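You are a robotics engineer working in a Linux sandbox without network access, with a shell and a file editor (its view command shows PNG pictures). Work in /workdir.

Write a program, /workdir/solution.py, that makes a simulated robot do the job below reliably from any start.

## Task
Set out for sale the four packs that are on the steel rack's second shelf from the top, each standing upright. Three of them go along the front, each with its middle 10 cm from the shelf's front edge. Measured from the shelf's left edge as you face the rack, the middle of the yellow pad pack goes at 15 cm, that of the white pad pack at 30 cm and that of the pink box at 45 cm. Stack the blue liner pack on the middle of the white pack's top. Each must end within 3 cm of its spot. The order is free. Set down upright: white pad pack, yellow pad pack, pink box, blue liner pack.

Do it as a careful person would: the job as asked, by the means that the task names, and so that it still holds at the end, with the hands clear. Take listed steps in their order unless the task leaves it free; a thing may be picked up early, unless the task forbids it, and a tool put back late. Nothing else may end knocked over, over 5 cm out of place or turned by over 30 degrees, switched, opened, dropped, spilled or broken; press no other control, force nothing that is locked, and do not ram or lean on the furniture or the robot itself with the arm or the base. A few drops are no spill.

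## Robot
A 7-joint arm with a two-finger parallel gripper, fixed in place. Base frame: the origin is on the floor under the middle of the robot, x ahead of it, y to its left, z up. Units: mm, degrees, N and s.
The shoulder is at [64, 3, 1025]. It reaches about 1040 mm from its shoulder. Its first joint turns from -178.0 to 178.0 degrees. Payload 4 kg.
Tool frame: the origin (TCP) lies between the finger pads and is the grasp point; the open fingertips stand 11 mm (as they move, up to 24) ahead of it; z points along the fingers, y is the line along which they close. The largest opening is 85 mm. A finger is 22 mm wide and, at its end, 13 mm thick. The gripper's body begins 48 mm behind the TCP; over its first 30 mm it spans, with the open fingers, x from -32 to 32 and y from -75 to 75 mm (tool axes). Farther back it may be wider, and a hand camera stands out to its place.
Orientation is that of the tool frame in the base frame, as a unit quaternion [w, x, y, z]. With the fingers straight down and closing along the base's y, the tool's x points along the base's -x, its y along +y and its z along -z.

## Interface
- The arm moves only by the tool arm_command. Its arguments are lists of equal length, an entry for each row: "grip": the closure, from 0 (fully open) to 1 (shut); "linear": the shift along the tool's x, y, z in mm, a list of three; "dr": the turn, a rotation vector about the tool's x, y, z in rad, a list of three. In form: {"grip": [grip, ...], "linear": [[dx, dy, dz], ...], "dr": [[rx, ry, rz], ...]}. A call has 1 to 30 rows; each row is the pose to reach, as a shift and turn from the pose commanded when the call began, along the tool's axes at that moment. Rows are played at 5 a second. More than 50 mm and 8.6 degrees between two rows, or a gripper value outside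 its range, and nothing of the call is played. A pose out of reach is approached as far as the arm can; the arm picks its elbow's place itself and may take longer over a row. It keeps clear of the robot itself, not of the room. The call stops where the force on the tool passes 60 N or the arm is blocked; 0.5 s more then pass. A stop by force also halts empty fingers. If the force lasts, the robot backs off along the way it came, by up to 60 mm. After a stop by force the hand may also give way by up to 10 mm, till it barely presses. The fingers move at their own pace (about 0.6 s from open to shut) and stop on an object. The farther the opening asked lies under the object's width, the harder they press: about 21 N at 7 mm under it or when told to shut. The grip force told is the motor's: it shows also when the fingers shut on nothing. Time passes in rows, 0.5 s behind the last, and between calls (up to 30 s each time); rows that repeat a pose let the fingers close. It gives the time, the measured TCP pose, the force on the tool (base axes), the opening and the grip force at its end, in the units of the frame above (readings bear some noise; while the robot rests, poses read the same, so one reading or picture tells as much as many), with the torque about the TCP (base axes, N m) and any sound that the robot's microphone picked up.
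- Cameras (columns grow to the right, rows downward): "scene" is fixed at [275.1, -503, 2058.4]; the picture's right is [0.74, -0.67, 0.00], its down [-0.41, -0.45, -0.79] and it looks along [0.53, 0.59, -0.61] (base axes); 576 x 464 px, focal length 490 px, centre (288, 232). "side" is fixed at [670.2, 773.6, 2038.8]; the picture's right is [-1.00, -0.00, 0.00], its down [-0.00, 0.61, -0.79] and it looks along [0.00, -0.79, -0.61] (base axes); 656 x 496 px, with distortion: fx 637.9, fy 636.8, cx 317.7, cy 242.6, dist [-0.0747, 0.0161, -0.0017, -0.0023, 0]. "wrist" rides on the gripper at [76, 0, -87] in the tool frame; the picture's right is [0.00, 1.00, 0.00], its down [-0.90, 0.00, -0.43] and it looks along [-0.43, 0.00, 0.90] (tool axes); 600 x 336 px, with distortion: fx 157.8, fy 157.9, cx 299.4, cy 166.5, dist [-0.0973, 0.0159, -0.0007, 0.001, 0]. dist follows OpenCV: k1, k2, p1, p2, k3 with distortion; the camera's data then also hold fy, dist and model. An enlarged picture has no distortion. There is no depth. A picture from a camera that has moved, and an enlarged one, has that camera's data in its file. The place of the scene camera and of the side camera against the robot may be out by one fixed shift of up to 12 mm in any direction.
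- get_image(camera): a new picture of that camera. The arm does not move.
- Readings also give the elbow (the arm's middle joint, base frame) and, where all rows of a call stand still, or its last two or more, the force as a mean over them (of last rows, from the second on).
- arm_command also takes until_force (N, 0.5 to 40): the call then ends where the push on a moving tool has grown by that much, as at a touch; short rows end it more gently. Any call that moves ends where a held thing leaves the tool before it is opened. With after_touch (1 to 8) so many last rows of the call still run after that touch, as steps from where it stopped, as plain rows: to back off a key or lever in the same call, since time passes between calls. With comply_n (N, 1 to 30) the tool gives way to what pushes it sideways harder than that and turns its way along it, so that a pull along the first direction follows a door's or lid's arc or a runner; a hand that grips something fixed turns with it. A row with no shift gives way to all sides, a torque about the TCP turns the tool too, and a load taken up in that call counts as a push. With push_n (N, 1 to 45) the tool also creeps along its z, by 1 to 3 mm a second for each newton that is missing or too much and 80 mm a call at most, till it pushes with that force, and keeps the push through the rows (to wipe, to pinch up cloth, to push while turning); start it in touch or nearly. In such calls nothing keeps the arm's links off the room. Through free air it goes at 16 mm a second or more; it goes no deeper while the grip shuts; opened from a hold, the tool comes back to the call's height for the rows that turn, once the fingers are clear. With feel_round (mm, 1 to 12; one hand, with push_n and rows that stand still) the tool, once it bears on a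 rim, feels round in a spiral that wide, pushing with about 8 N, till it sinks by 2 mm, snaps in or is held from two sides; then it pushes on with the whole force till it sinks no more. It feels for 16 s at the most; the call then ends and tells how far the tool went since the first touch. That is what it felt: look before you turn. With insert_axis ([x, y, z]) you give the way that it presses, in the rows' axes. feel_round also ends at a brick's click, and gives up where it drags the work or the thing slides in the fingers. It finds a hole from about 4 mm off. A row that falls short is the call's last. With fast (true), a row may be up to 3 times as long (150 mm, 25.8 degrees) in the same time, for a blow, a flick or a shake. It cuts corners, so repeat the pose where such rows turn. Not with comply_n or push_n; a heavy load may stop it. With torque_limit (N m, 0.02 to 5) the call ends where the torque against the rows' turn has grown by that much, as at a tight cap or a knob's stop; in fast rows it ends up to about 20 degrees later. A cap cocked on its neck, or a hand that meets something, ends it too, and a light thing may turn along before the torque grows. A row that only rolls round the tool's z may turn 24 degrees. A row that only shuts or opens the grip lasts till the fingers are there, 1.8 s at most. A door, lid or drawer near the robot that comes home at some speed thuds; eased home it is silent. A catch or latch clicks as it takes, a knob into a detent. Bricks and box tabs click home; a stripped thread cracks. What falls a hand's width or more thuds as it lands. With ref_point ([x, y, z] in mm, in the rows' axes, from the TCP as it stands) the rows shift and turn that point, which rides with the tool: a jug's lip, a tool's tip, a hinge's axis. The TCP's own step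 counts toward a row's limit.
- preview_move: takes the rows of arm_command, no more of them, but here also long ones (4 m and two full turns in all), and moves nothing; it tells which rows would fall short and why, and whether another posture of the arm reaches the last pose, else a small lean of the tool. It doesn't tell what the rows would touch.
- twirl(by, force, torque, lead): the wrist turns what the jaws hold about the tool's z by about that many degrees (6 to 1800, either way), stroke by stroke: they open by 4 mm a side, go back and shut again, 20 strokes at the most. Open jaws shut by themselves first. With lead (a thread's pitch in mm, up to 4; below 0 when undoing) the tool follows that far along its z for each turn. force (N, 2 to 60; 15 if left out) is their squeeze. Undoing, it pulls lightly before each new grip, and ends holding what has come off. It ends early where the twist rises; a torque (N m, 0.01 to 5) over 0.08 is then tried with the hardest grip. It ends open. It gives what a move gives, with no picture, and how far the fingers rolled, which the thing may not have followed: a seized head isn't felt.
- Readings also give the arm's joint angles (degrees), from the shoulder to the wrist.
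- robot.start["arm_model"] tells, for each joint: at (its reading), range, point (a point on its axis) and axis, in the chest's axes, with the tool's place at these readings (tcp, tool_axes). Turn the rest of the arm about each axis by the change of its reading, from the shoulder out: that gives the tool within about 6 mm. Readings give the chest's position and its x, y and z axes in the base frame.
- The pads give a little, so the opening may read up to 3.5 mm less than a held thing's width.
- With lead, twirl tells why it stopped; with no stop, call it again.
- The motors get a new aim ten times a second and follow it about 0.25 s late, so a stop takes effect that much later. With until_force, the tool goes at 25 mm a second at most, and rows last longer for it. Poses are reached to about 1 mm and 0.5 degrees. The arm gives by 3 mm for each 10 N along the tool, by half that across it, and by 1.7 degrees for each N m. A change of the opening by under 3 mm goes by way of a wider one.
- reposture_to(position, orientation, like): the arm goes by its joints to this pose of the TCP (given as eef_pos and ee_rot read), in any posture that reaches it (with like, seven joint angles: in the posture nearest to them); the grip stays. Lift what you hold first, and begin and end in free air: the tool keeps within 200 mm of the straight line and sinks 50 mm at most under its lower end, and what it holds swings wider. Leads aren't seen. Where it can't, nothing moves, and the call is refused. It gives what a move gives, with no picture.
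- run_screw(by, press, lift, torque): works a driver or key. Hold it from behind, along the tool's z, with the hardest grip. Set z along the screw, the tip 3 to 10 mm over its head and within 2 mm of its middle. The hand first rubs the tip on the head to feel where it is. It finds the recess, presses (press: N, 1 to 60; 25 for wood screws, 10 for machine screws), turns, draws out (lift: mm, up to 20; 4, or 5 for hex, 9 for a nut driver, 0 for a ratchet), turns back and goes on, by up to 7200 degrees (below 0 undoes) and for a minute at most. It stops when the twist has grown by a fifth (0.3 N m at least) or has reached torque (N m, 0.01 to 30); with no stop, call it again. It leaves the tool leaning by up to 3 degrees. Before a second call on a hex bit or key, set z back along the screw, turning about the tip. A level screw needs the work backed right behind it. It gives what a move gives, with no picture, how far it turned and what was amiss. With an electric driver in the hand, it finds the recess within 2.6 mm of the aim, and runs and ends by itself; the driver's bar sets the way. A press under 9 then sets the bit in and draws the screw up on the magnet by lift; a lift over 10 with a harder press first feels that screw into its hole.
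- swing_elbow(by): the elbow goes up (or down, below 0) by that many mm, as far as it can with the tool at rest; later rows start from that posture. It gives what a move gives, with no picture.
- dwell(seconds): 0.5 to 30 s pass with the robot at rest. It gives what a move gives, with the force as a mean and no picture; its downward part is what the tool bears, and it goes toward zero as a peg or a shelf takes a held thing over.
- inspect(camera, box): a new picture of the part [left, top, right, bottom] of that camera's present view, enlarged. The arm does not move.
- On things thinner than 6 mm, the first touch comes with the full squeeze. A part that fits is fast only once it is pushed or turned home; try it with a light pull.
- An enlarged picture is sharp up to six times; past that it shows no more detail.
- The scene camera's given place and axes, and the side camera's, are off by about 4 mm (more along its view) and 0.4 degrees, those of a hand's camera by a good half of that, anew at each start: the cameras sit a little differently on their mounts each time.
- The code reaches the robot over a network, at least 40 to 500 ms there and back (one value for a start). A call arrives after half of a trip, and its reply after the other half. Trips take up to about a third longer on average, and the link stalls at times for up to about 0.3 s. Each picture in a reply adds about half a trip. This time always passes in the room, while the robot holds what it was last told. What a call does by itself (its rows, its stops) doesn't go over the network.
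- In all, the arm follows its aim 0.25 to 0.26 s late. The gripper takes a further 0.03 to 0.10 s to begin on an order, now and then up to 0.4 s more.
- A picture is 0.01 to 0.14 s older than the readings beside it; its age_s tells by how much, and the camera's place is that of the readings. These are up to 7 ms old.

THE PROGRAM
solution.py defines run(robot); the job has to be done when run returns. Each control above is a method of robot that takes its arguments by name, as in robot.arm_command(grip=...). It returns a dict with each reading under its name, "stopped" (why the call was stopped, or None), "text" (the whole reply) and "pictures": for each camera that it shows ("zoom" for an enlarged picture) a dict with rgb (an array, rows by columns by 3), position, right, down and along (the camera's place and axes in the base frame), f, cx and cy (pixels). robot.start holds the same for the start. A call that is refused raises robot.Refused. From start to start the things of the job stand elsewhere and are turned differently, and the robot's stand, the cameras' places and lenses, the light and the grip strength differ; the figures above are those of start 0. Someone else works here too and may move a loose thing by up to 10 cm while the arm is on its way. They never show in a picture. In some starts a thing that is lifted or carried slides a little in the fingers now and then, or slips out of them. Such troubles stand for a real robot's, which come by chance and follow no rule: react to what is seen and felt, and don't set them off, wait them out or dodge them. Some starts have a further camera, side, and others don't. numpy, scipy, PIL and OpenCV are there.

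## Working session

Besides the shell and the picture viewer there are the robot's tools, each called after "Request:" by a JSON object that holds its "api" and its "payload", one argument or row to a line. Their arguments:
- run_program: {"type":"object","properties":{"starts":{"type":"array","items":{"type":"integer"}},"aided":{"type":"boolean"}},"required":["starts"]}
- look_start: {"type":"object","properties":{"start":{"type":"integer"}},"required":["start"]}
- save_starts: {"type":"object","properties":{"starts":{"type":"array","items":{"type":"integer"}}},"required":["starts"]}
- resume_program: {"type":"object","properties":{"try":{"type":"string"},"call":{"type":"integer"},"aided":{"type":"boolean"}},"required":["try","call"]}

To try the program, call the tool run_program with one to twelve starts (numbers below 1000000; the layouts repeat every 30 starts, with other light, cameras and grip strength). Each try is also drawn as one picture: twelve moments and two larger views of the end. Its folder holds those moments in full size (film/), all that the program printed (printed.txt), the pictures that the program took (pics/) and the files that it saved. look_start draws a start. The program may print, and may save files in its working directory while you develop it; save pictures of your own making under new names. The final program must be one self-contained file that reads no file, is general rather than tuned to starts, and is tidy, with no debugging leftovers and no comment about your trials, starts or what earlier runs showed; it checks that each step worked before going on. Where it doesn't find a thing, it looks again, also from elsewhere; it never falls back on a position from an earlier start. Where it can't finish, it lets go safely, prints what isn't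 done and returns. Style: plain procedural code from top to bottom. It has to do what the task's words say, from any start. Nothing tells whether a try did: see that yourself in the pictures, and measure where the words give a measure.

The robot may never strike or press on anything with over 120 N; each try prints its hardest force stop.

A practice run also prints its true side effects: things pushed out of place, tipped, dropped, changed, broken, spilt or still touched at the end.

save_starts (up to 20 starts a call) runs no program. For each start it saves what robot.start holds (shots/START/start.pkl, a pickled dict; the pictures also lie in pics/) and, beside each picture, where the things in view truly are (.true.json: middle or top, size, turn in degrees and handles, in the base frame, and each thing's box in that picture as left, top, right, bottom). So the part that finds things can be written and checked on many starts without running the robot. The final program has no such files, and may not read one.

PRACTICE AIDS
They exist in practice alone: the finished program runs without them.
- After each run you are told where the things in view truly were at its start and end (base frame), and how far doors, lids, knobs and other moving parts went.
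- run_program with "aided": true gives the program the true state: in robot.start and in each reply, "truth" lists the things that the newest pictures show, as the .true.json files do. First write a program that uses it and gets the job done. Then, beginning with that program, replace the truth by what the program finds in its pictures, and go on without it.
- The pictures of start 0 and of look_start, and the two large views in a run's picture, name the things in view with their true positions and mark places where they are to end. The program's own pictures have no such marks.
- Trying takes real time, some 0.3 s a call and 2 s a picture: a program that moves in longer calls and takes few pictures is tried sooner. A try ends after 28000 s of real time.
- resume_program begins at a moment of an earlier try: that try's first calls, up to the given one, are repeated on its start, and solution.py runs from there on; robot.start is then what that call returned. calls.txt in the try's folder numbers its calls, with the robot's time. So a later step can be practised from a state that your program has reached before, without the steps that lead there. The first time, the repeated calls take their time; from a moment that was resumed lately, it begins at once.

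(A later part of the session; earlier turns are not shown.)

```bash
cd /workdir; cat dev/p0_head.py dev/p1_geometry.py
```

```text
"""Set out four packs on the steel rack's second shelf from the top.

Places are in the shelf frame: its origin is the shelf's front left corner, x runs into the
rack, y to the left and z up. A pack's pose is x, y, z of its foot and its heading; a tool pose
is x, y, z, heading and downward pitch. Units are mm, degrees and N.
"""
from functools import cache
from itertools import chain, cycle, islice, permutations, product
from types import SimpleNamespace

import cv2
import numpy as np
from scipy.optimize import least_squares, minimize
from scipy.sparse.csgraph import dijkstra
from scipy.spatial.distance import cdist
from scipy.spatial.transform import Rotation

SPOT = {"yellow": (100, -150), "white": (100, -300), "pink": (100, -450)}
PARKS = list(product((90, 190, 290), range(-120, -850, -60)))  # where a pack may wait

# The packs: length, width and height of the body, its edges' radius and its end fins' length.
SIZE = {"white": (136, 68, 95), "yellow": (103, 75, 108), "pink": (85, 58, 100), "blue": (104, 57, 82)}
ROUNDING = {"white": 16, "yellow": 18, "pink": 1, "blue": 16}
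FIN = {"white": 8, "yellow": 8, "pink": 0, "blue": 7}
# Their hue and its spread in degrees, and the least strength of their colour against the shelf's.
COLOUR = {"yellow": (76, 17, 0.22), "pink": (-3, 45, 0.09), "blue": (228, 30, 0.18)}
SPHERE = np.array([np.divide(d, np.linalg.norm(d)) for d in product((-1, 0, 1), repeat=3) if any(d)])

# The rack's build.
WIDTH, DEPTH, LEVEL, STOREY, BEAM, POST = 1400, 520, 1377, 500, 50, 50
BEAM_EDGES = (-BEAM, 0, STOREY - BEAM, STOREY)
RACK_LINES = ([((0, -WIDTH, z), (0, 0, z)) for z in BEAM_EDGES]
              + [((20, -697, z), (500, -697, z)) for z in (0, 0, STOREY)]  # the seam between the panels
              + [((x, y, -300), (x, y, STOREY)) for x, y in ((0, 0), (0, 46), (POST, 0))]
              + [((POST, 0, 0), (500, 0, 0)), ((500, -WIDTH, 0), (500, 0, 0))])

# The mast on the robot's stand and its head: middle and half sizes in the base frame.
MAST = [((-55, 140, 1150), (25, 25, 400)), ((-15, 140, 1565), (60, 60, 65))]

WIDE_VIEW, NEAR_VIEW = [0, 0, 600, 336], [100, 15, 500, 239]  # parts of the hand camera's view
LEVELS = {"white": [0], "yellow": [0], "pink": [0], "blue": [0, 92]}
GOOD_MATCH = {"white": 0.55, "yellow": 0.8, "pink": 0.7, "blue": 0.75}
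SQUEEZE = {"white": 24, "yellow": 24, "pink": 8, "blue": 22}  # how far under a pack's width the fingers aim
LIFT = 16  # how high packs are carried
STAND_OFF = 75  # how far back the hand waits before a grasp
BLOCKED = 400  # the cost from which a move counts as blocked


class Trouble(Exception):
    """A step that did not work."""


# ---------------------------------------------------------------- geometry

def turn_z(degrees):
    """Rotation matrices about the vertical."""
    a = np.radians(degrees)
    c, s, o = np.cos(a), np.sin(a), np.zeros_like(a)
    return np.stack([c, -s, o, s, c, o, o, o, o + 1], -1).reshape(np.shape(a) + (3, 3))


def wrap(degrees, period=360):
    return (degrees + period / 2) % period - period / 2


def to_base(s, points):
    return np.asarray(points, float) @ turn_z(s.rack[3]).T + s.rack[:3]


def to_shelf(s, points):
    return (np.asarray(points, float) - s.rack[:3]) @ turn_z(s.rack[3])


def tool_axes(poses):
    """The tool's axes (as columns) for poses x, y, z, heading, pitch; the camera is on top."""
    a, p = np.radians(poses[..., 3]), np.radians(poses[..., 4])
    z = np.stack([np.cos(a) * np.cos(p), np.sin(a) * np.cos(p), -np.sin(p)], -1)
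    y = np.stack([np.sin(a), -np.cos(a), 0 * a], -1)
    return np.stack([np.cross(y, z), y, z], -1)


def measured_axes(reading):
    return Rotation.from_quat(np.roll(reading["ee_rot"], -1)).as_matrix()


def tool_pose(s):
    z = turn_z(s.rack[3]).T @ measured_axes(s.reading)[:, 2]
    angles = np.degrees([np.arctan2(z[1], z[0]), np.arcsin(-z[2])])
    return np.r_[to_shelf(s, s.reading["eef_pos"]), angles]


def backed(poses, distance):
    """The poses drawn back along the fingers."""
    out = np.array(poses, float)
    out[..., :3] -= distance * tool_axes(out)[..., 2]
    return out


def hand_balls(opening):
    """The hand and wrist as balls x, y, z, radius in the tool frame."""
    dy = (85 - opening) / 2
    dz = np.sqrt(57.1 ** 2 - (37.6 - dy) ** 2) - 43
    knuckle = np.array([68 - dy, dz - 40])
    crank = np.array([62 - 7 * (dy / 42) ** 2, 0.57 * dy - 87])
    side = [(5, 49 - dy, dz + z, 7) for z in (4, -8, -20)] + [(7, 58 - dy, dz - 33, 8)]
    side += [(7, *(knuckle + k * (crank - knuckle)), 9) for k in (0, 0.33, 0.67, 1)]
    side += [(12, 32 - dy / 2, dz / 2 - 57, 9), (20, 20, -62, 14), (8, 45, -88, 12)]
    balls = [(i * x, j * y, z, r) for x, y, z, r in side for i in (-1, 1) for j in (-1, 1)]
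    balls += [(0, 0, z, 42) for z in range(-92, -270, -29)] + [(0, 0, -305, 58)]
    balls += [(-45, y, z, 15) for y in (-8, 8) for z in (-85, -110)]
    balls += [(83, 0, -97, 21)] + [(55, y, -148, 27) for y in (-24, 0, 24)]
    return np.array(balls, float)


def block(low, high):
    low, high = np.array(low, float), np.array(high, float)
    return (low + high) / 2, np.eye(3), (high - low) / 2, 0


def pack_block(name, pose):
    """A pack with its fins, as middle, axes, half sizes and rounding."""
    half = np.array(SIZE[name]) / 2 + [FIN[name], 0, 0]
    return pose[:3] + [0, 0, half[2]], turn_z(pose[3]), half, ROUNDING[name]


def mast_blocks(s):
    return [(to_shelf(s, c), turn_z(-s.rack[3]), np.array(h), 20) for c, h in MAST]


def fixed_blocks(s):
    """The shelf, the one above, the left post, its brace, the back wall and the robot's mast."""
    slope = Rotation.from_euler("y", 33, degrees=True).as_matrix()
    brace = np.array([200.0, 22, 98]), slope, np.array([200.0, 18, 18]), 0
    return [block((0, -WIDTH, -1400), (DEPTH, 0, 0)),
            block((0, -WIDTH, STOREY - BEAM), (DEPTH, 0, 1000)),
            block((-3, 0, -1400), (POST, POST, 1000)), brace,
            block((DEPTH, -WIDTH, -1400), (DEPTH + 300, 600, 1000))] + mast_blocks(s)


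def all_blocks(s):
    return fixed_blocks(s) + [pack_block(*item) for item in s.packs.items()]


def gaps(balls, blocks):
    """For sets of balls (sets by balls by 4), each set's least distance to each block."""
    columns = np.ascontiguousarray(balls.T, np.float32).reshape(4, -1)
    out = np.empty((len(balls), len(blocks)))
    for k, (middle, axes, half, rounding) in enumerate(blocks):
        d = np.abs(np.float32(axes.T) @ columns[:3] - np.float32(middle @ axes)[:, None])
        d -= np.float32(half - rounding)[:, None]
        inside = np.minimum(d.max(0), 0)
        distance = np.sqrt(np.square(np.maximum(d, 0)).sum(0)) + inside - columns[3]
        out[:, k] = distance.reshape(-1, len(balls)).min(0) - rounding
    return out


def carried(balls, origins, axes):
    """Balls given in a moving frame, at each of its poses."""
    centres = balls[:, :3] @ axes.swapaxes(-1, -2) + origins[:, None]
    return np.concatenate([centres, np.broadcast_to(balls[:, 3:], centres.shape[:2] + (1,))], -1)


def link_balls(start, end, radius):
    centres = start[..., None, :] + np.linspace(0, 1, 7)[:, None] * (end - start)[..., None, :]
    return np.concatenate([centres, np.full(centres.shape[:-1] + (1,), radius)], -1)


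# ---------------------------------------------------------------- the arm

def read_arm(start):
    """The arm's model in the base frame, with the lengths of its three long links."""
    model, chest = start["arm_model"], np.array(start["chest position"])
    axes = np.array(start["chest axes"], float)
    points, tcp = np.array(model["point"]) @ axes + chest, np.array(model["tcp"]) @ axes + chest
    lengths = np.linalg.norm(np.diff([points[1], points[3], points[5], tcp], axis=0), axis=1)
    shoulder = np.r_[points[0, :2], points[1, 2]]
    return SimpleNamespace(at=np.array(model["at"]), limits=np.array(model["range"]) + [4, -4],
                           points=points, axes=np.array(model["axis"]) @ axes, tcp=tcp,
                           tool=(np.array(model["tool_axes"]) @ axes).T,
                           lengths=lengths, shoulder=shoulder)


def forward(arm, joints):
    """For postures: the tool's places and axes, and each joint's point and axis."""
    joints = np.atleast_2d(joints)
    turn, shift = np.tile(np.eye(3), (len(joints), 1, 1)), np.zeros((len(joints), 3))
    points, axes = [], []
    for i in range(7):
        points.append(turn @ arm.points[i] + shift)
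        axes.append(turn @ arm.axes[i])
        step = np.radians(joints[:, i] - arm.at[i])[:, None] * arm.axes[i]
        turn = turn @ Rotation.from_rotvec(step).as_matrix()
        shift = points[-1] - turn @ arm.points[i]
    return turn @ arm.tcp + shift, turn @ arm.tool, np.stack(points, 1), np.stack(axes, 1)


def elbows(s, poses):
    """Elbow and wrist for tool poses, and the reach left. The elbow is up, and clear of the mast."""
    upper, fore, hand = s.arm.lengths
    shoulder, fingers = to_shelf(s, s.arm.shoulder), tool_axes(poses)[..., 2]
    wrist = poses[:, :3] - hand * fingers
    span = np.linalg.norm(wrist - shoulder, axis=1)
    line = (wrist - shoulder) / span[:, None]
    along = np.minimum((upper ** 2 - fore ** 2 + span ** 2) / (2 * span), upper)[:, None]
    leans = np.array([0.15, 0.35, 0.6, 1])
    out = (np.c_[-0.6 + 0 * leans, -leans, 1 + 0 * leans] @ turn_z(s.rack[3]))[:, None]
    out = out - line * np.sum(line * out, -1, keepdims=True)
    out /= np.linalg.norm(out, axis=-1, keepdims=True)
    elbow = shoulder + line * along + out * np.sqrt(upper ** 2 - along ** 2)
    gap = gaps(link_balls(elbow, wrist, 50).reshape(-1, 7, 4), mast_blocks(s)).min(1).reshape(len(leans), -1)
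    elbow = elbow[np.argmax(np.minimum(gap, 30) - 10 * leans[:, None], 0), np.arange(len(poses))]
    bend = np.degrees(np.arccos(np.clip(np.sum((wrist - elbow) * fingers, 1) / fore, -1, 1)))
    return elbow, wrist, np.minimum(upper + fore - 6 - span, 2 * (110 - bend))


def posture_for(s, pose):
    """Joint angles that give a tool pose with the elbow up, the shoulder's near their present ones."""
    place, axes = to_base(s, pose[:3]), turn_z(s.rack[3]) @ tool_axes(pose)
    elbow, now = to_base(s, elbows(s, pose[None])[0][0]), np.array(s.reading["joint angles"])

    def misfit(joints):
        tcp, tool, points, _ = forward(s.arm, joints)
        return np.r_[tcp[0] - place, 200 * (tool[0] - axes).ravel(), 0.02 * (points[0, 3] - elbow),
                     0.015 * joints[[0, 2]], 0.01 * (joints - now)[[0, 2]]]

    seeds = [[s.rack[3] / 2, -10, 0, 55, 0, 65, 0], [*now[:3].clip(-100, 100), 55, 0, 65, 0]]
    found = [least_squares(misfit, seed, bounds=s.arm.limits.T, x_scale=10) for seed in seeds]
    return min(found, key=lambda result: result.cost).x


def room(s, poses, balls, blocks):
    """For tool poses, the least distance of hand and forearm to the blocks and the reach's end."""
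    elbow, wrist, reach = elbows(s, poses)
    hand = carried(balls, poses[:, :3], tool_axes(poses))
    gap = gaps(np.concatenate([hand, link_balls(elbow, wrist, 45)], 1), blocks).min(1)
    return np.minimum(gap, np.where(reach < 0, 10 * reach, reach + 15) + 15)


def find_way(start, goal, samples, scale, gap_of, margin):
    """The shortest chain of straight moves through the samples that keeps the margin, or None.

    Near an end that has less than the margin, the way has to gain room steadily."""
    ends = gap_of(np.array([start, goal]))
    nodes = np.vstack([start, goal, samples[gap_of(samples) > min(margin, ends.min() + 3)]])
    lengths = cdist(nodes * scale, nodes * scale)
    for gain in (0.4, 0.15, 0.03):
        costs, checked = lengths + 25, set()
        for _ in range(250):
            before = dijkstra(costs, indices=0, return_predecessors=True)[1]
            if before[1] < 0:
                break
            route = [1]
            while route[0]:
                route.insert(0, before[route[0]])
            for a, b in zip(route, route[1:]):
                if (a, b) in checked:
                    continue
                line = np.linspace(nodes[a], nodes[b], int(lengths[a, b] / 10) + 3)
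                need = (ends - 1.5 + gain * cdist(line * scale, nodes[:2] * scale)).min(1)
                if np.any(gap_of(line) < np.minimum(need, margin)):
                    costs[a, b] = costs[b, a] = 0
                    costs[:, [a, b]] += 30 * (costs[:, [a, b]] > 0)  # try other samples next
                    break
                checked.add((a, b))
            else:
                return nodes[route]
    return None
```

```bash
cd /workdir; cat dev/p2a_rack.py dev/p2b_packs.py
```

```text
# ---------------------------------------------------------------- seeing the rack

def camera_axes(picture):
    return np.array([picture["right"], picture["down"], picture["along"]])


def project(picture, points):
    """Pixels of base-frame points in an undistorted picture; far outside for points behind it."""
    local = (points - np.array(picture["position"])) @ camera_axes(picture).T
    pixels = local[..., :2] / np.maximum(local[..., 2:], 1e-3) * picture["f"]
    return np.where(local[..., 2:] > 20, pixels + [picture["cx"], picture["cy"]], -1e4)


def sample(image, pixels):
    """The image's values at the pixels, and zero outside it."""
    flat = np.clip(pixels, -1e4, 1e4).astype(np.float32).reshape(-1, pixels.shape[-2], 2)
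    values = cv2.remap(image, flat, None, cv2.INTER_LINEAR, borderValue=0)
    return values.reshape(pixels.shape[:-1] + image.shape[2:])


def log_colour(picture):
    return np.log(picture["rgb"].astype(np.float32) + 12)


def edge_field(picture, blur=1.5, faint=0.01):
    """How strongly and which way edges run at each pixel, as a vector of twice their angle."""
    grey = cv2.GaussianBlur(log_colour(picture).mean(2), (0, 0), 0.8)
    gx, gy = (cv2.Sobel(grey, cv2.CV_32F, dx, 1 - dx, scale=1 / 8) for dx in (1, 0))
    field = np.dstack([gy * gy - gx * gx, -2 * gx * gy]) / (gx * gx + gy * gy + faint ** 2)[..., None]
    return cv2.GaussianBlur(field, (0, 0), blur)


def line_points(lines, step):
    """Points along lines, each with a second one a little farther along."""
    ends = [np.linspace(a, b, int(np.linalg.norm(np.subtract(b, a)) / step) + 2) for a, b in lines]
    return np.concatenate([[e[:-1], e[:-1] + 0.1 * (e[1:] - e[:-1])] for e in ends], 1)


def alignment(edges, sides):
    """How well short sides, in pixels, run along the edges sampled on them (-1 to 1), and their lengths."""
    (along, across), (du, dv) = np.moveaxis(edges, -1, 0), np.moveaxis(sides, -1, 0)
    length = np.hypot(du, dv) + 1e-6
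    return (along * (du * du - dv * dv) + across * 2 * du * dv) / length ** 2, length


def edge_score(views, points, racks):
    """For poses of the rack, how well its lines fall on edges in the views."""
    racks = np.atleast_2d(racks)
    placed = points[:, None] @ turn_z(racks[:, 3]).swapaxes(1, 2) + racks[:, None, :3]
    total = 0
    for picture, field in views:
        here, onward = project(picture, placed)
        fit, length = alignment(sample(field, here), onward - here)
        depth = np.sum((racks[:, :3] - picture["position"]) * turn_z(racks[:, 3])[:, :, 0], 1)
        total = total + (fit * np.sqrt(np.minimum(length, 2))).sum(1) * np.clip(depth / 70, 0, 1)
    return total


def racks_at(yaw, ahead, left):
    """Rack poses whose front left corner lies ahead and to the left along the rack's own axes."""
    yaw, ahead, left = (v.ravel() for v in np.meshgrid(yaw, ahead, left, indexing="ij"))
    corner = (turn_z(yaw) @ np.c_[ahead, left, LEVEL + 0 * yaw][..., None])[..., 0]
    return np.c_[corner, yaw]


def find_rack(picture):
    """The rack's pose from a fixed camera: first its beams, then its post and the shelf's seam."""
    views = [(picture, edge_field(picture))]
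    yaws, aheads = np.arange(-75, 75.1, 1), np.arange(200, 850, 5)
    beams = line_points([((0, -1000, z), (0, 800, z)) for z in BEAM_EDGES], 30)
    scores = np.array([edge_score(views, beams, racks_at(yaw, aheads, 0)) for yaw in yaws])
    peaks = np.argwhere(scores == cv2.dilate(scores, np.ones((5, 5))))
    peaks = peaks[np.argsort(-scores[tuple(peaks.T)])[:12]]
    lines, best = line_points(RACK_LINES, 15), []
    for i, j in peaks:
        racks = racks_at(yaws[i], aheads[j], np.arange(-400, 1000, 4))
        rack = racks[np.argmax(edge_score(views, lines, racks))]
        best.append(climb(lambda racks: edge_score(views, lines, racks), rack, [4, 4, 0, 0.4]))
    return max(best, key=lambda found: found[1])


def climb(score, start, steps, rounds=5):
    """The nearest peak of a score that takes many candidates at once, and its height."""
    moves = np.unique(np.array(list(product((-1, 0, 1), repeat=len(start)))) * steps, axis=0)
    here, height = np.array(start, float), score(np.array([start], float))[0]
    for _ in range(rounds):
        for _ in range(12):
            scores = score(here + moves)
            if scores.max() <= height + 1e-9:
                break
            here, height = here + moves[np.argmax(scores)], scores.max()
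        moves = moves / 2
    return here, height


def mount_error(start, pictures):
    """How far the hand's camera sits from its given place, in its own axes, from the open pads."""
    wrist = start["pictures"]["wrist"]
    outline = np.array([(-12, 42.6, -17), (-12, 42.6, 5), (-8, 42.6, 9), (10, 42.6, 9), (10, 50, 9), (10, 50, 1)])
    right = line_points(zip(outline, outline[1:]), 1)
    points = np.concatenate([right, right[::-1] * [1, -1, 1]], 1) @ measured_axes(start).T + start["eef_pos"]
    points = (points - wrist["position"]) @ camera_axes(wrist).T
    greys = [cv2.GaussianBlur(log_colour(picture).mean(2), (0, 0), 0.7) for picture in pictures]

    def contrast(shifts):
        total = 0
        for picture, grey in zip(pictures, greys):
            seen = (points[:, None] - shifts[:, None]) @ camera_axes(picture) + picture["position"]
            here, onward = project(picture, seen)
            out = (onward - here)[..., ::-1] * [1, -1]
            out /= np.linalg.norm(out, axis=-1, keepdims=True)
            total = total + np.tanh(3 * (sample(grey, here + out) - sample(grey, here - out))).sum(1)
        return total

    shifts = np.array(list(product(np.arange(-9, 9.1, 1), np.arange(-9, 9.1, 1), range(-12, 13, 2))))
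    return climb(contrast, shifts[np.argmax(contrast(shifts))], [0.5, 0.5, 1], 3)[0]


def refine_rack(rack, pictures):
    """The rack's pose made exact from the hand camera's pictures."""
    lines = line_points(RACK_LINES + [((20, -WIDTH, 0), (20, 0, 0))], 10)
    views = [(picture, edge_field(picture)) for picture in pictures]
    for shifts, direction in ((np.arange(-45, 46, 2), 0), (np.arange(-45, 46, 2), 1)) * 2:
        racks = rack + shifts[:, None] * np.r_[turn_z(rack[3])[:, direction], 0]
        rack = racks[np.argmax(edge_score(views, lines, racks))]
    return climb(lambda racks: edge_score(views, lines, racks), rack, [2, 2, 0, 0.25])


# ---------------------------------------------------------------- seeing the packs

def ramp(values, low, high):
    return np.clip((values - low) / (high - low), 0, 1)


def disc(radius):
    return cv2.getStructuringElement(cv2.MORPH_ELLIPSE, (2 * radius + 1, 2 * radius + 1))


def blurred(image, mask, sigma):
    """An image blurred within a mask, with nothing taken in from outside it."""
    total, weight = (cv2.GaussianBlur(values, (0, 0), sigma) for values in (image * mask, mask))
    return total / np.maximum(weight, 1e-3)


def paint(mask, pixels):
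    """Fill the convex hull of the pixels."""
    if np.abs(pixels).max() < 5000:
        cv2.fillConvexPoly(mask, cv2.convexHull(np.int32(16 * pixels)), 1, shift=4)


def hulls(image, least):
    """The convex hulls of an image's bright patches that have at least a given area."""
    mask = np.zeros(image.shape, np.float32)
    for outline in cv2.findContours(np.uint8(image > 0.5), cv2.RETR_EXTERNAL, cv2.CHAIN_APPROX_SIMPLE)[0]:
        if cv2.contourArea(outline) > least:
            paint(mask, outline)
    return mask


def hand_mask(s, picture):
    """The pixels that the open hand covers in a picture of its own camera."""
    mask, balls = np.zeros(picture["rgb"].shape[:2], np.uint8), hand_balls(85)
    place, axes = s.camera
    for ball in balls[balls[:, 2] > -100]:
        local = (ball[:3] + 1.1 * ball[3] * SPHERE - place) @ axes.T
        paint(mask, project(picture, local @ camera_axes(picture) + picture["position"]))
    return mask > 0


def read_view(s, picture):
    """The camera in the shelf frame, with a map for each pack: 1 where it shows, -1 for bare ground."""
    view = {key: picture[key] for key in ("f", "cx", "cy")}
    view.update(zip(("right", "down", "along"), camera_axes(picture) @ turn_z(s.rack[3])))
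    view["position"] = eye = to_shelf(s, picture["position"])
    v, u = np.indices(picture["rgb"].shape[:2])
    rays = np.dstack([u - view["cx"], v - view["cy"], view["f"] + 0 * u]) @ camera_axes(view)
    x, y = np.moveaxis(eye[:2] + rays[..., :2] * eye[2] / np.maximum(-rays[..., 2:], 1e-3), -1, 0)
    free = ~hand_mask(s, picture)
    shelf = free & (x > 0) & (x < 490) & (y < -2) & (y > -WIDTH)

    colour = cv2.GaussianBlur(log_colour(picture), (0, 0), 0.8)
    red, green, blue = np.moveaxis(colour, -1, 0)
    chroma = red - green + 1j * ((red + green) / 2 - blue)
    chroma -= np.median(chroma.real[shelf]) + 1j * np.median(chroma.imag[shelf])
    shows = {}
    for name, (hue, spread, strength) in COLOUR.items():
        off = np.abs(wrap(np.angle(chroma, deg=True) - hue))
        shows[name] = ramp(np.abs(chroma), 0.6 * strength, 1.4 * strength) * ramp(off, spread + 8, spread - 8)
    above, least = np.float32(free & (x > 0)), (view["f"] / 12) ** 2
    bodies = [hulls(cv2.morphologyEx(np.float32(shown) * above, cv2.MORPH_OPEN, disc(2)), least) for shown in shows.values()]
    coloured = np.max(bodies, 0)

    # The white pack has the shelf's colour, but the shelf has no fine detail.
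    plain = np.float32(shelf & (x > 24) & (x < 470) & (np.abs(y + 697) > 8))
    plain, grey = cv2.erode(plain * (1 - coloured), disc(4)), colour.mean(2)
    detail = blurred(np.abs(grey - blurred(grey, plain, 1.4)), plain, 1.2)
    rough = np.float32(ramp(detail - np.median(detail[plain > 0]), 0.005, 0.013)) * plain
    rough = cv2.morphologyEx(rough, cv2.MORPH_CLOSE, disc(5))
    inside = hulls(cv2.morphologyEx(rough, cv2.MORPH_OPEN, disc(1)), least)
    rough = cv2.erode(np.maximum.reduce([rough, 0.75 * inside, 1 - plain]), disc(2)) * plain

    bare = above * (1 - coloured) * (1 - cv2.dilate(rough, disc(3)))
    view["maps"] = {name: np.float32(above * shown - bare * (1 - shown)) for name, shown in shows.items()}
    shadow = ramp(blurred(grey, plain, 12) - grey, 0.05, 0.15)
    view["maps"]["white"] = np.float32(rough * (2 - 0.75 * shadow) - plain - 0.7 * (free & (x < 24)))
    view["edges"] = edge_field(picture, 1, 0.03) * cv2.erode(np.float32(free & (x > 24)), disc(4))[..., None]
    return view


def pack_shape(name):
    """Points on the convex parts of a pack, its body and its fins, from its foot."""
    length, width, height = SIZE[name]
    corners = np.array(list(product((-1, 1), repeat=3)))
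    half, rounding = np.array([length, width, height]) / 2, np.array(ROUNDING[name])
    octant = SPHERE[SPHERE.min(1) >= 0] * rounding + half - rounding
    fins = corners * [length / 2 + FIN[name], 1, 0.45 * height]
    return [part + [0, 0, height / 2] for part in ((corners[:, None] * octant).reshape(-1, 3), fins)]


def overlap(view, name, parts, pose):
    """The pack's map within its outline at a pose, and the whole outline's area."""
    pixels = [project(view, part @ turn_z(pose[3]).T + pose[:3]) for part in parts]
    low, high = np.int32(np.vstack(pixels).min(0)).clip(0), (np.int32(np.vstack(pixels).max(0)) + 2).clip(0)
    window = view["maps"][name][low[1]:high[1], low[0]:high[0]]
    mask = np.zeros(window.shape, np.float32)
    for part in pixels if window.size else []:
        paint(mask, part - low)
    return mask * window, cv2.contourArea(cv2.convexHull(np.float32(pixels[0])))


def agreement(view, name, pose):
    """How well the seen part of a pack's outline matches (-1 to 1), and which share of it is seen."""
    values, area = overlap(view, name, pack_shape(name), pose)
    return values.sum() / (np.abs(values).sum() + 1), np.count_nonzero(np.abs(values) > 0.2) / (area + 1)


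def on_edges(view, points):
    """How many pixels of the points' outline run along edges of the view."""
    corners = cv2.convexHull(np.float32(project(view, points)))[:, 0]
    sides = np.roll(corners, -1, 0) - corners
    pixels = corners + np.linspace(0.06, 0.94, 8)[:, None, None] * sides
    fit, length = alignment(sample(view["edges"], pixels).mean(0), sides)
    return fit @ np.minimum(length, 120)


def fit_pack(view, name, guess):
    """The pose near a guess at which the pack's outline fits the view best, and its score."""
    parts, best = pack_shape(name), guess[[0, 1, 3]]

    def misfit(place):
        pose = np.insert(place, 2, guess[2])
        body = parts[0] @ turn_z(pose[3]).T + pose[:3]
        return -overlap(view, name, parts, pose)[0].sum() - 10 * on_edges(view, body)

    for size in (10, 4):
        simplex = best + size * np.vstack([np.eye(3), -np.ones(3) / 2])
        found = minimize(misfit, best, method="Nelder-Mead",
                         options=dict(initial_simplex=simplex, xatol=0.3, fatol=5))
        best = found.x
    return np.array([best[0], best[1], guess[2], wrap(best[2], 180)]), -found.fun


def locate(view, name, level):
    """Search the whole shelf for a pack that stands at a level; its pose and its score."""
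    x, y = (v.ravel() for v in np.meshgrid(np.arange(20, 480, 10), np.arange(-1000, 0, 10)))
    cloud = np.array(list(product((-28, -14, 0, 14, 28), (-24, 0, 24), (0.1, 0.37, 0.63, 0.9)))) * [1, 1, SIZE[name][2]]
    points = np.c_[x, y, level + 0 * x][:, None] + cloud
    votes = sample(cv2.blur(view["maps"][name], (5, 5)), project(view, points)).sum(1)
    near = votes >= votes.max() - 0.1 * abs(votes.max())
    near &= np.hypot(x - x[votes.argmax()], y - y[votes.argmax()]) < 60
    fits = [fit_pack(view, name, np.array([x[near].mean(), y[near].mean(), level, heading]))
            for heading in (-60, -15, 30, 75)]
    return max(fits, key=lambda fit: fit[1])
```

```bash
cd /workdir; cat dev/p3_motion.py dev/p4_plan.py
```

```text
# ---------------------------------------------------------------- moving

def move(s, poses, step=30, **options):
    """Go through tool poses in straight lines; returns why the arm stopped early, or None."""
    rows, last = [], tool_pose(s)
    for pose in np.atleast_2d(poses):
        change = pose - last
        count = max(np.linalg.norm(change[:3]) / step, np.linalg.norm(change[3:]) / (step / 6), 1)
        rows += list(np.linspace(last, pose, int(np.ceil(count)) + 1)[1:])
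        last = pose
    rows = np.array(rows + [last])
    for first in range(0, len(rows), 30):
        part = rows[first:first + 30]
        place, axes = s.aim
        shifts = (to_base(s, part[:, :3]) - place) @ axes
        wanted = turn_z(s.rack[3]) @ tool_axes(part)
        turns = Rotation.from_matrix(axes.T @ wanted).as_rotvec()
        s.reading = s.robot.arm_command(grip=[s.grip] * len(part), linear=shifts.tolist(),
                                        dr=turns.tolist(), **options)
        s.aim = to_base(s, part[-1, :3]), wanted[-1]
        if s.reading["stopped"] or np.linalg.norm(s.aim[0] - s.reading["eef_pos"]) > 6:
            s.aim = np.array(s.reading["eef_pos"]), measured_axes(s.reading)
            return s.reading["stopped"] or "the arm fell short"
    return None


def reposture(s, joints):
    place, axes = forward(s.arm, joints)[:2]
    quaternion = np.roll(Rotation.from_matrix(axes[0]).as_quat(), 1)
    try:
        s.reading = s.robot.reposture_to(position=place[0].tolist(), orientation=quaternion.tolist(),
                                         like=joints.tolist())
    except s.robot.Refused:
        return False
    s.aim = np.array(s.reading["eef_pos"]), measured_axes(s.reading)
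    return not s.reading["stopped"]


def posture_gap(s, joints):
    """How far postures stay from the rack, the mast, the room's lower things and the arm itself."""
    tcp, axes, points, _ = forward(s.arm, joints)
    tcp, points, axes = to_shelf(s, tcp), to_shelf(s, points), turn_z(s.rack[3]).T @ axes
    hand = carried(hand_balls(85), tcp, axes)
    upper = link_balls(points[:, 1], points[:, 3], 52)
    balls = np.concatenate([hand, upper, link_balls(points[:, 3], points[:, 5], 45)], 1)
    left = block((0, 0, -1400), (DEPTH, POST, 1000))
    shelf = block((0, -WIDTH, -1400), (DEPTH, 0, 0))
    packs = block((20, -WIDTH, 0), (DEPTH, 0, 110))
    rack = gaps(balls, fixed_blocks(s)[:3] + [left, shelf]).min(1)
    rack = np.minimum(rack, gaps(balls, [pack_block(*item) for item in s.packs.items()] or [packs]).min(1) + 15)
    own = np.linalg.norm(hand[:, ::4, None, :3] - upper[:, None, :, :3], axis=-1).min((1, 2)) - 70
    low = tcp[:, 2] + s.rack[2] - s.arm.shoulder[2] - 20
    return np.min([rack, gaps(balls, mast_blocks(s)).min(1) + 35, own, low], 0)


def elbow_drift(s, pose):
    return np.linalg.norm(to_shelf(s, s.reading["elbow"]) - elbows(s, pose[None])[0][0])


def unfold(s, pose):
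    """Bring the arm by its joints from any posture to the working posture at a tool pose."""
    goal = posture_for(s, pose)
    scale = np.array([5, 8, 5, 7, 4, 5, 1.5])
    for attempt in range(10):
        start = np.array(s.reading["joint angles"], float)
        if attempt < 3 and posture_gap(s, start)[0] < 45:
            steps = s.random.normal(size=(1000, 7)) * [35, 50, 35, 35, 20, 20, 5] / scale
            steps = np.clip(start + steps, *s.arm.limits.T) - start
            gain = sum(np.minimum(posture_gap(s, start + k * steps), 70) / k for k in (0.2, 0.5, 1))
            reposture(s, start + steps[np.argmax(gain - 0.3 * np.linalg.norm(steps * scale, axis=1))])
            continue
        share = s.random.uniform(-0.2, 1, (300, 1)).clip(0)
        spread = s.random.uniform(0.2, 1, (300, 1)) * s.random.integers(0, 2, (300, 7)) * (25 + 3 * attempt)
        samples = start + share * (goal - start) + spread * s.random.normal(size=(300, 7))
        samples[::3, 1::2] = s.random.uniform((-30, 75, 75), (10, 120, 110), (100, 3))  # arm drawn in
        way = find_way(start, goal, np.clip(samples, *s.arm.limits.T), scale,
                       lambda joints: posture_gap(s, joints), 50)
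        if way is None:
            continue
        stops = [np.linspace(a, b, int(np.linalg.norm((b - a) * scale) / 260) + 2)[1:]
                 for a, b in zip(way, way[1:])]
        if all(reposture(s, joints) for joints in np.vstack(stops)) and elbow_drift(s, pose) < 150:
            return
    raise Trouble("the arm found no way to the front of the shelf")


def travel(s, goal, opening=85):
    """Take the empty hand to a tool pose, clear of the rack and the packs."""
    blocks, balls, start = all_blocks(s), hand_balls(opening), tool_pose(s)
    samples = np.array([backed(end, back) + [0, 0, up, 0, 0] for end in (start, goal)
                        for back in (0, 40, 90, 150, 220) for up in (0, 50, 110, 170) if back + up])
    for _ in range(4):
        way = find_way(start, goal, samples, np.array([1, 1, 1, 3, 3]),
                       lambda poses: room(s, poses, balls, blocks), 25)
        if way is not None:
            stopped = move(s, way[1:])
            if stopped:
                raise Trouble(f"the hand was stopped on its way: {stopped}")
            return
        samples = start + s.random.choice([0, 0, 0.5, 1, 1], (60, 1)) * (goal - start)
        samples += s.random.uniform(0, 1, (60, 1)) * s.random.uniform(
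            (-200, -100, -30, -25, -20), (40, 100, 180, 25, 10), (60, 5))
    raise Trouble("there is no clear way for the hand")


def look_pose(s, x, y, slant=0):
    """A tool pose from which the hand's camera sees a place on the shelf well."""
    heading, back, height, pitch = np.array(list(product(
        range(-50, 51, 10), (140, 170, 200, 240, 290), (150, 175), (0, 8, 15, 22))), float).T
    poses = np.c_[x - back * np.cos(np.radians(heading)), y - back * np.sin(np.radians(heading)),
                  height + 60 * np.any([pose[2] > 50 for pose in s.packs.values()]), heading, pitch]
    spare = room(s, poses, hand_balls(85), all_blocks(s))
    ahead = to_base(s, elbows(s, poses)[1])[:, 0] - s.arm.shoulder[0]
    cost = (0.4 * np.abs(heading - slant) + 0.2 * np.abs(back - 175) - 0.2 * height - 0.6 * pitch
            + 2 * np.maximum(40 - spare, 0) + 0.15 * np.maximum(100 - ahead, 0))
    return poses[np.argmin(cost)]


def hover(s, pose):
    """Go to a pose above the packs; by the joints if the hand cannot, or if the elbow has drifted."""
    try:
        travel(s, pose)
        drifted = elbow_drift(s, pose) > 55
    except Trouble:
        drifted = True
    if drifted:
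        unfold(s, pose)


# ---------------------------------------------------------------- planning

def grasp_places(name):
    """Grasps on a pack's near end as x, z, pitch and cost: the deepest for each pitch, and a short one."""
    length, _, height = SIZE[name]
    hand, grasps = hand_balls(85), []
    for pitch in (8, 15, 22, 30, 40):
        lowest = gaps(carried(hand, np.zeros((1, 3)), tool_axes(np.array([[0, 0, 0, 0, pitch]]))),
                      [block((-500, -500, -500), (500, 500, 0))])[0, 0]
        z = max(13 - lowest, 0.6 * height)
        poses = np.array([[x, 0, z, 0, pitch] for x in np.arange(0, -length / 2, -1)])
        gap = gaps(carried(hand, poses[:, :3], tool_axes(poses)), [pack_block(name, np.zeros(4))])[:, 0]
        if z < height - 17:
            grasps.append([*poses[np.argmax(gap > (4 if FIN[name] else 9)), ::2], 0.3 * abs(pitch - 24)])
    return np.array(grasps + [[20 - length / 2, *grasps[0][1:3], 50]])


def pack_balls(name):
    """A pack's sides as balls, from its foot."""
    length, width, height = SIZE[name]
    radius = 12 + ROUNDING[name] / 4
    along = np.linspace(-1, 1, 5) * (length / 2 + FIN[name] - radius + 2)
    across = np.array([-1, 1]) * (width / 2 - radius + 2)
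    return np.array(list(product(along, across, (radius, height / 2, height - radius), [radius])))


def between(ways, count):
    """Evenly spread poses on each leg of some ways."""
    share = np.linspace(0, 1, count, endpoint=False)[:, None]
    legs = ways[:, :-1, None] * (1 - share) + ways[:, 1:, None] * share
    return np.concatenate([legs.reshape(len(ways), -1, ways.shape[-1]), ways[:, -1:]], 1)


def swept(s, poses, opening):
    """The balls of hand and forearm along each row of tool poses, and the least reach left."""
    flat = poses.reshape(-1, 5)
    elbow, wrist, reach = elbows(s, flat)
    balls = [carried(hand_balls(opening), flat[:, :3], tool_axes(flat)), link_balls(elbow, wrist, 50)]
    return np.concatenate(balls, 1).reshape(len(poses), -1, 4), reach.reshape(len(poses), -1).min(1)


def price(gap, least, blocked=3 * BLOCKED):
    """A small cost for passing close, and a large one for coming nearer than the least gap."""
    return 0.03 * (least + 20 - gap).clip(0, 20) ** 2 + np.where(gap < least, blocked + 5 * (least - gap), 0)


def pack_prices(moves, name, pose):
    """What a pack at a pose adds to the cost of each of the moves."""
    key = name, pose.tobytes()
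    if key not in moves.prices:
        moves.prices[key] = price(gaps(moves.balls, [pack_block(name, pose)])[:, 0], 4, BLOCKED)
    return moves.prices[key]


def assess(s, name, kind, hand, load, cost, **details):
    """A set of moves with what the rack adds to their costs. A pack may graze it, the hand may not."""
    hand, load = (balls - [0, 0, 0, s.slack] for balls in (hand, load))
    grazing = (8 - gaps(load, fixed_blocks(s))).clip(0).sum(1)
    cost = cost + price(gaps(hand, fixed_blocks(s)), 8).sum(1) + 7 * grazing + price(20 - grazing, 0)
    balls = np.concatenate([hand, load], 1).round().astype(np.int16, "F")
    return SimpleNamespace(name=name, kind=kind, balls=balls, cost=cost, prices={}, **details)


def transfers(s, name, start, end, headings):
    """The ways to carry a pack low over the shelf from a pose to a place, with their costs."""
    skew = {"yellow": [0], "white": [0, -5, 5, 10]}.get(name, [0, -10, 10])
    facing = [h for h in start[3] + np.array([-180, 0, 180]) if abs(h) < 105]
    x, z, pitch, awkward, picked, skew, put = np.array(
        [(*grasp, *rest) for grasp in s.grasps[name] for rest in product(facing, skew, headings)]).T
    offsets = np.c_[x, 0 * x, z][..., None]
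    pick = np.c_[start[:3] + (turn_z(picked) @ offsets)[..., 0], picked + skew, pitch]
    place = np.c_[end[:3] + (turn_z(put) @ offsets)[..., 0], put, pitch]

    # Between two levels the pack goes up or down right beside the pack that bears it.
    lift, rise = np.array([0, 0, LIFT, 0, 0]), end[2] - start[2]
    middle = [pick + k * (place - pick) for k in (1 / 3, 2 / 3)]
    if abs(rise) > 30:
        high = (place if rise > 0 else pick) + [0, 115 * np.sign((start[1] - end[1]) * rise + 1e-6), 0, 0, 0]
        middle = [high - [0, 0, abs(rise), 0, 0], high][::int(np.sign(rise))]
    carry = np.stack([pick, *middle, place], 1) + lift
    ends = np.stack([backed(pick, STAND_OFF), pick, place, backed(place, STAND_OFF)], 1)

    held = between(carry, 4 if abs(rise) > 30 else 3)
    open_hand, reach = swept(s, np.concatenate([between(ends[:, :2], 2), between(ends[:, 2:], 2)], 1), 85)
    shut_hand, more = swept(s, held, SIZE[name][1])
    turns = turn_z(held[..., 3])
    feet = held[..., :3] - (turns @ offsets[:, None])[..., 0]
    load = carried(pack_balls(name), feet.reshape(-1, 3), turns.reshape(-1, 3, 3)).reshape(len(x), -1, 4)
    cost = (60 + 0.03 * np.linalg.norm(end[:2] - start[:2]) + skew ** 2 * (0.5 if name == "white" else 0.15)
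            + awkward + 0.6 * np.abs(put - headings[0]) + price(np.minimum(reach, more), 0))
    return assess(s, name, "carry", np.concatenate([open_hand, shut_hand], 1), load, cost,
                  ways=np.concatenate([ends[:, :2], carry, ends[:, 2:]], 1),
                  ends=np.c_[np.tile(end[:3], (len(x), 1)), put])


def pushes(s, name, start):
    """The ways to turn or shift a pack with the shut fingertips, with their costs.

    The rounded packs would roll over if pushed from the side, so they are pushed on an end."""
    length, width, _ = SIZE[name]
    spots = [(i * length / 2, 0, -i * np.cos(a), np.sin(a)) for i in (-1, 1) for a in (0, -0.3, 0.3)]
    if not FIN[name]:
        spots += [(i * (length / 2 - 14), j * width / 2, 0, -j) for i in (-1, 1) for j in (-1, 1)]
    ways, tracks, costs = [], [], []
    for (x, y, nx, ny), distance in product(spots, (15, 28, 42, 58, 76)):
        spin = np.degrees((x * ny - y * nx) / (0.3 * np.hypot(length, width)) ** 2)
        track = [start]
        for _ in range(4):
            shift = turn_z(track[-1][3] + spin * distance / 8) @ [nx, ny, 0]
            track.append(track[-1] + np.r_[shift, spin] * distance / 4)
        track = np.array(track)
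        inward = turn_z(track[:, 3]) @ ([0, ny, 0] if y else [np.sign(nx), 0, 0])
        tips = track[:, :3] + turn_z(track[:, 3]) @ [x, y, 0] - 14 * inward
        tips = np.vstack([tips[0] - 30 * inward[0], tips, tips[-1] - 22 * inward[-1]])
        for heading, (pitch, z) in product(range(-70, 71, 10), ((16, 46), (22, 40), (30, 33))):
            slant = np.degrees(np.arccos((inward @ turn_z(heading)[:, 0]).clip(-1, 1))).max()
            if slant < (45 if y else 88) and not (y and z > 40) and abs(spin * distance) < 75:
                ways.append(backed(np.c_[tips + [0, 0, z], np.full((len(tips), 2), (heading, pitch))], 14))
                tracks.append(track)
                costs.append(60 + z + 0.4 * slant + 0.3 * distance + 60 * bool(y) + 60 * (name in ("white", "yellow")))
    ways, tracks = np.array(ways), np.array(tracks)
    hand, reach = swept(s, ways, 0)
    load = carried(pack_balls(name), tracks[:, 1:, :3].reshape(-1, 3), turn_z(tracks[:, 1:, 3].ravel()))
    load = load.reshape(len(ways), -1, 4) + [0, 0, LIFT, -6]
    cost = costs + price(reach, 0) + price(tracks[:, -1, 0] - 60, 0)
    return assess(s, name, "push", hand, load, cost, ways=ways, ends=tracks[:, -1])


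def goal_of(packs, name):
    if name != "blue":
        return np.array([*SPOT[name], 0, 0], float)
    white = packs["white"] if in_place(packs, "white") else goal_of(packs, "white")
    return white + [0, 0, SIZE["white"][2], 0]


def in_place(packs, name, tolerance=16):
    if name == "blue" and not in_place(packs, "white", tolerance):
        return False
    return np.linalg.norm((packs[name] - goal_of(packs, name))[:3]) < tolerance


def cached(s, make, name, *arrays):
    key = make, name, np.concatenate(arrays).tobytes()
    if key not in s.moves:
        s.moves[key] = make(s, name, *arrays)
    return s.moves[key]


def to_spot(s, name, start, goal):
    return transfers(s, name, start, goal, goal[3] + np.array([0, -1, 1]) * (10 if name == "blue" else 20))


def costs_among(packs, moves):
    return moves.cost + sum(pack_prices(moves, *item) for item in packs.items() if item[0] != moves.name)


def routes(s, packs, name):
    """A pack's carries to its spot, each with the cost of the push that it needs first."""
    goal = goal_of(packs, name)
    direct = cached(s, to_spot, name, packs[name], goal)
    found = [(0, direct)]
    if direct.cost.min() > BLOCKED and packs[name] is s.packs[name] and packs[name][2] == 0:
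        moves = cached(s, pushes, name, packs[name])
        costs = costs_among(packs, moves)
        for end in np.unique(moves.ends[moves.cost < BLOCKED], axis=0):
            later = cached(s, to_spot, name, end, goal)
            if later.cost.min() < BLOCKED:
                found.append((costs[np.all(moves.ends == end, 1)].min() + 150, later))
    return sorted(found, key=lambda route: route[0] + route[1].cost.min())[:3]


def outlook(s, packs):
    """The cost of taking the packs to their spots in the best order, with what is in their way."""
    goals = {name: goal_of(packs, name) for name in packs if not in_place(packs, name)}
    ways = {name: routes(s, packs, name) for name in goals}

    @cache
    def cost(name, placed):
        scene = {**packs, **{other: goals[other] for other in placed}}
        return min(first + costs_among(scene, moves).min() for first, moves in ways[name])

    return min(sum(cost(name, frozenset(order[:k])) for k, name in enumerate(order))
               for order in permutations(goals) if "white" not in goals or order.index("white") < order.index("blue"))


def choices(packs, moves):
    """The cheapest clear move for each distinct outcome."""
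    cost, best = costs_among(packs, moves), {}
    for k in np.argsort(cost)[:np.sum(cost < BLOCKED)]:
        best.setdefault(tuple(moves.ends[k]), SimpleNamespace(
            name=moves.name, kind=moves.kind, cost=cost[k], way=moves.ways[k], end=moves.ends[k],
            before=packs, after={**packs, moves.name: moves.ends[k]}))
    return list(best.values())


def next_steps(s, packs):
    """Moves worth trying: a pack to its spot, and the parking and pushing that help a hindered one."""
    now, steps = outlook(s, packs), []
    for name, pose in packs.items():
        if name == "white" and packs["blue"][2] > 0:
            continue
        if not in_place(packs, name) and (name != "blue" or in_place(packs, "white")):
            steps += choices(packs, cached(s, to_spot, name, pose, goal_of(packs, name)))[:1]
        if now < BLOCKED:
            continue
        ends = [np.array([*park, 0.0, 0]) for park in PARKS if np.linalg.norm(pose[:3] - [*park, 0]) > 30]
        ends = sorted(((outlook(s, {**packs, name: end}), end) for end in ends), key=lambda park: park[0])
        parked = (choices(packs, cached(s, transfers, name, pose, end, np.array([0, -25, 25])))
                  for left, end in ends if left < now - 100)
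        pushable = pose[2] == 0 and tuple(pose[:2]) not in PARKS and not in_place(packs, name)
        for helpers in (chain(*islice(filter(None, parked), 4)),
                        choices(packs, cached(s, pushes, name, pose)) if pushable else []):
            rated = [(outlook(s, step.after), step) for step in helpers]
            rated.sort(key=lambda pair: pair[0] + pair[1].cost)
            steps += [step for left, step in rated if left < now - 30][:2]
    return steps


def missing(packs):
    return [name for name in SIZE if not in_place(packs, name)]


def search(s):
    """Search best first for moves that set the packs out, or as many of them as can be."""
    s.moves, seen = {}, set()
    best = SimpleNamespace(steps=[], packs=dict(s.packs), spent=0, left=0)
    queue = [best]
    while queue and missing(best.packs) and len(seen) < 50:
        queue.sort(key=lambda node: -node.spent - 1.2 * node.left)
        node = queue.pop()
        key = np.round(np.array(list(node.packs.values())) / 12).astype(int).tobytes()
        if key in seen:
            continue
        seen.add(key)
        best = min(best, node, key=lambda node: (len(missing(node.packs)), node.spent))
        for step in next_steps(s, node.packs):
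            queue.append(SimpleNamespace(steps=node.steps + [step], packs=step.after,
                                         spent=node.spent + step.cost, left=outlook(s, step.after)))
    s.moves = {}
    return best


def make_plan(s):
    """The steps to take, with less room to spare where the usual margins leave no way."""
    for s.slack in (0, 3, 6):
        plan = search(s)
        if not missing(plan.packs):
            break
    s.slack += 2  # a step stays good when a closer look finds its pack a little aside
    return plan.steps
```

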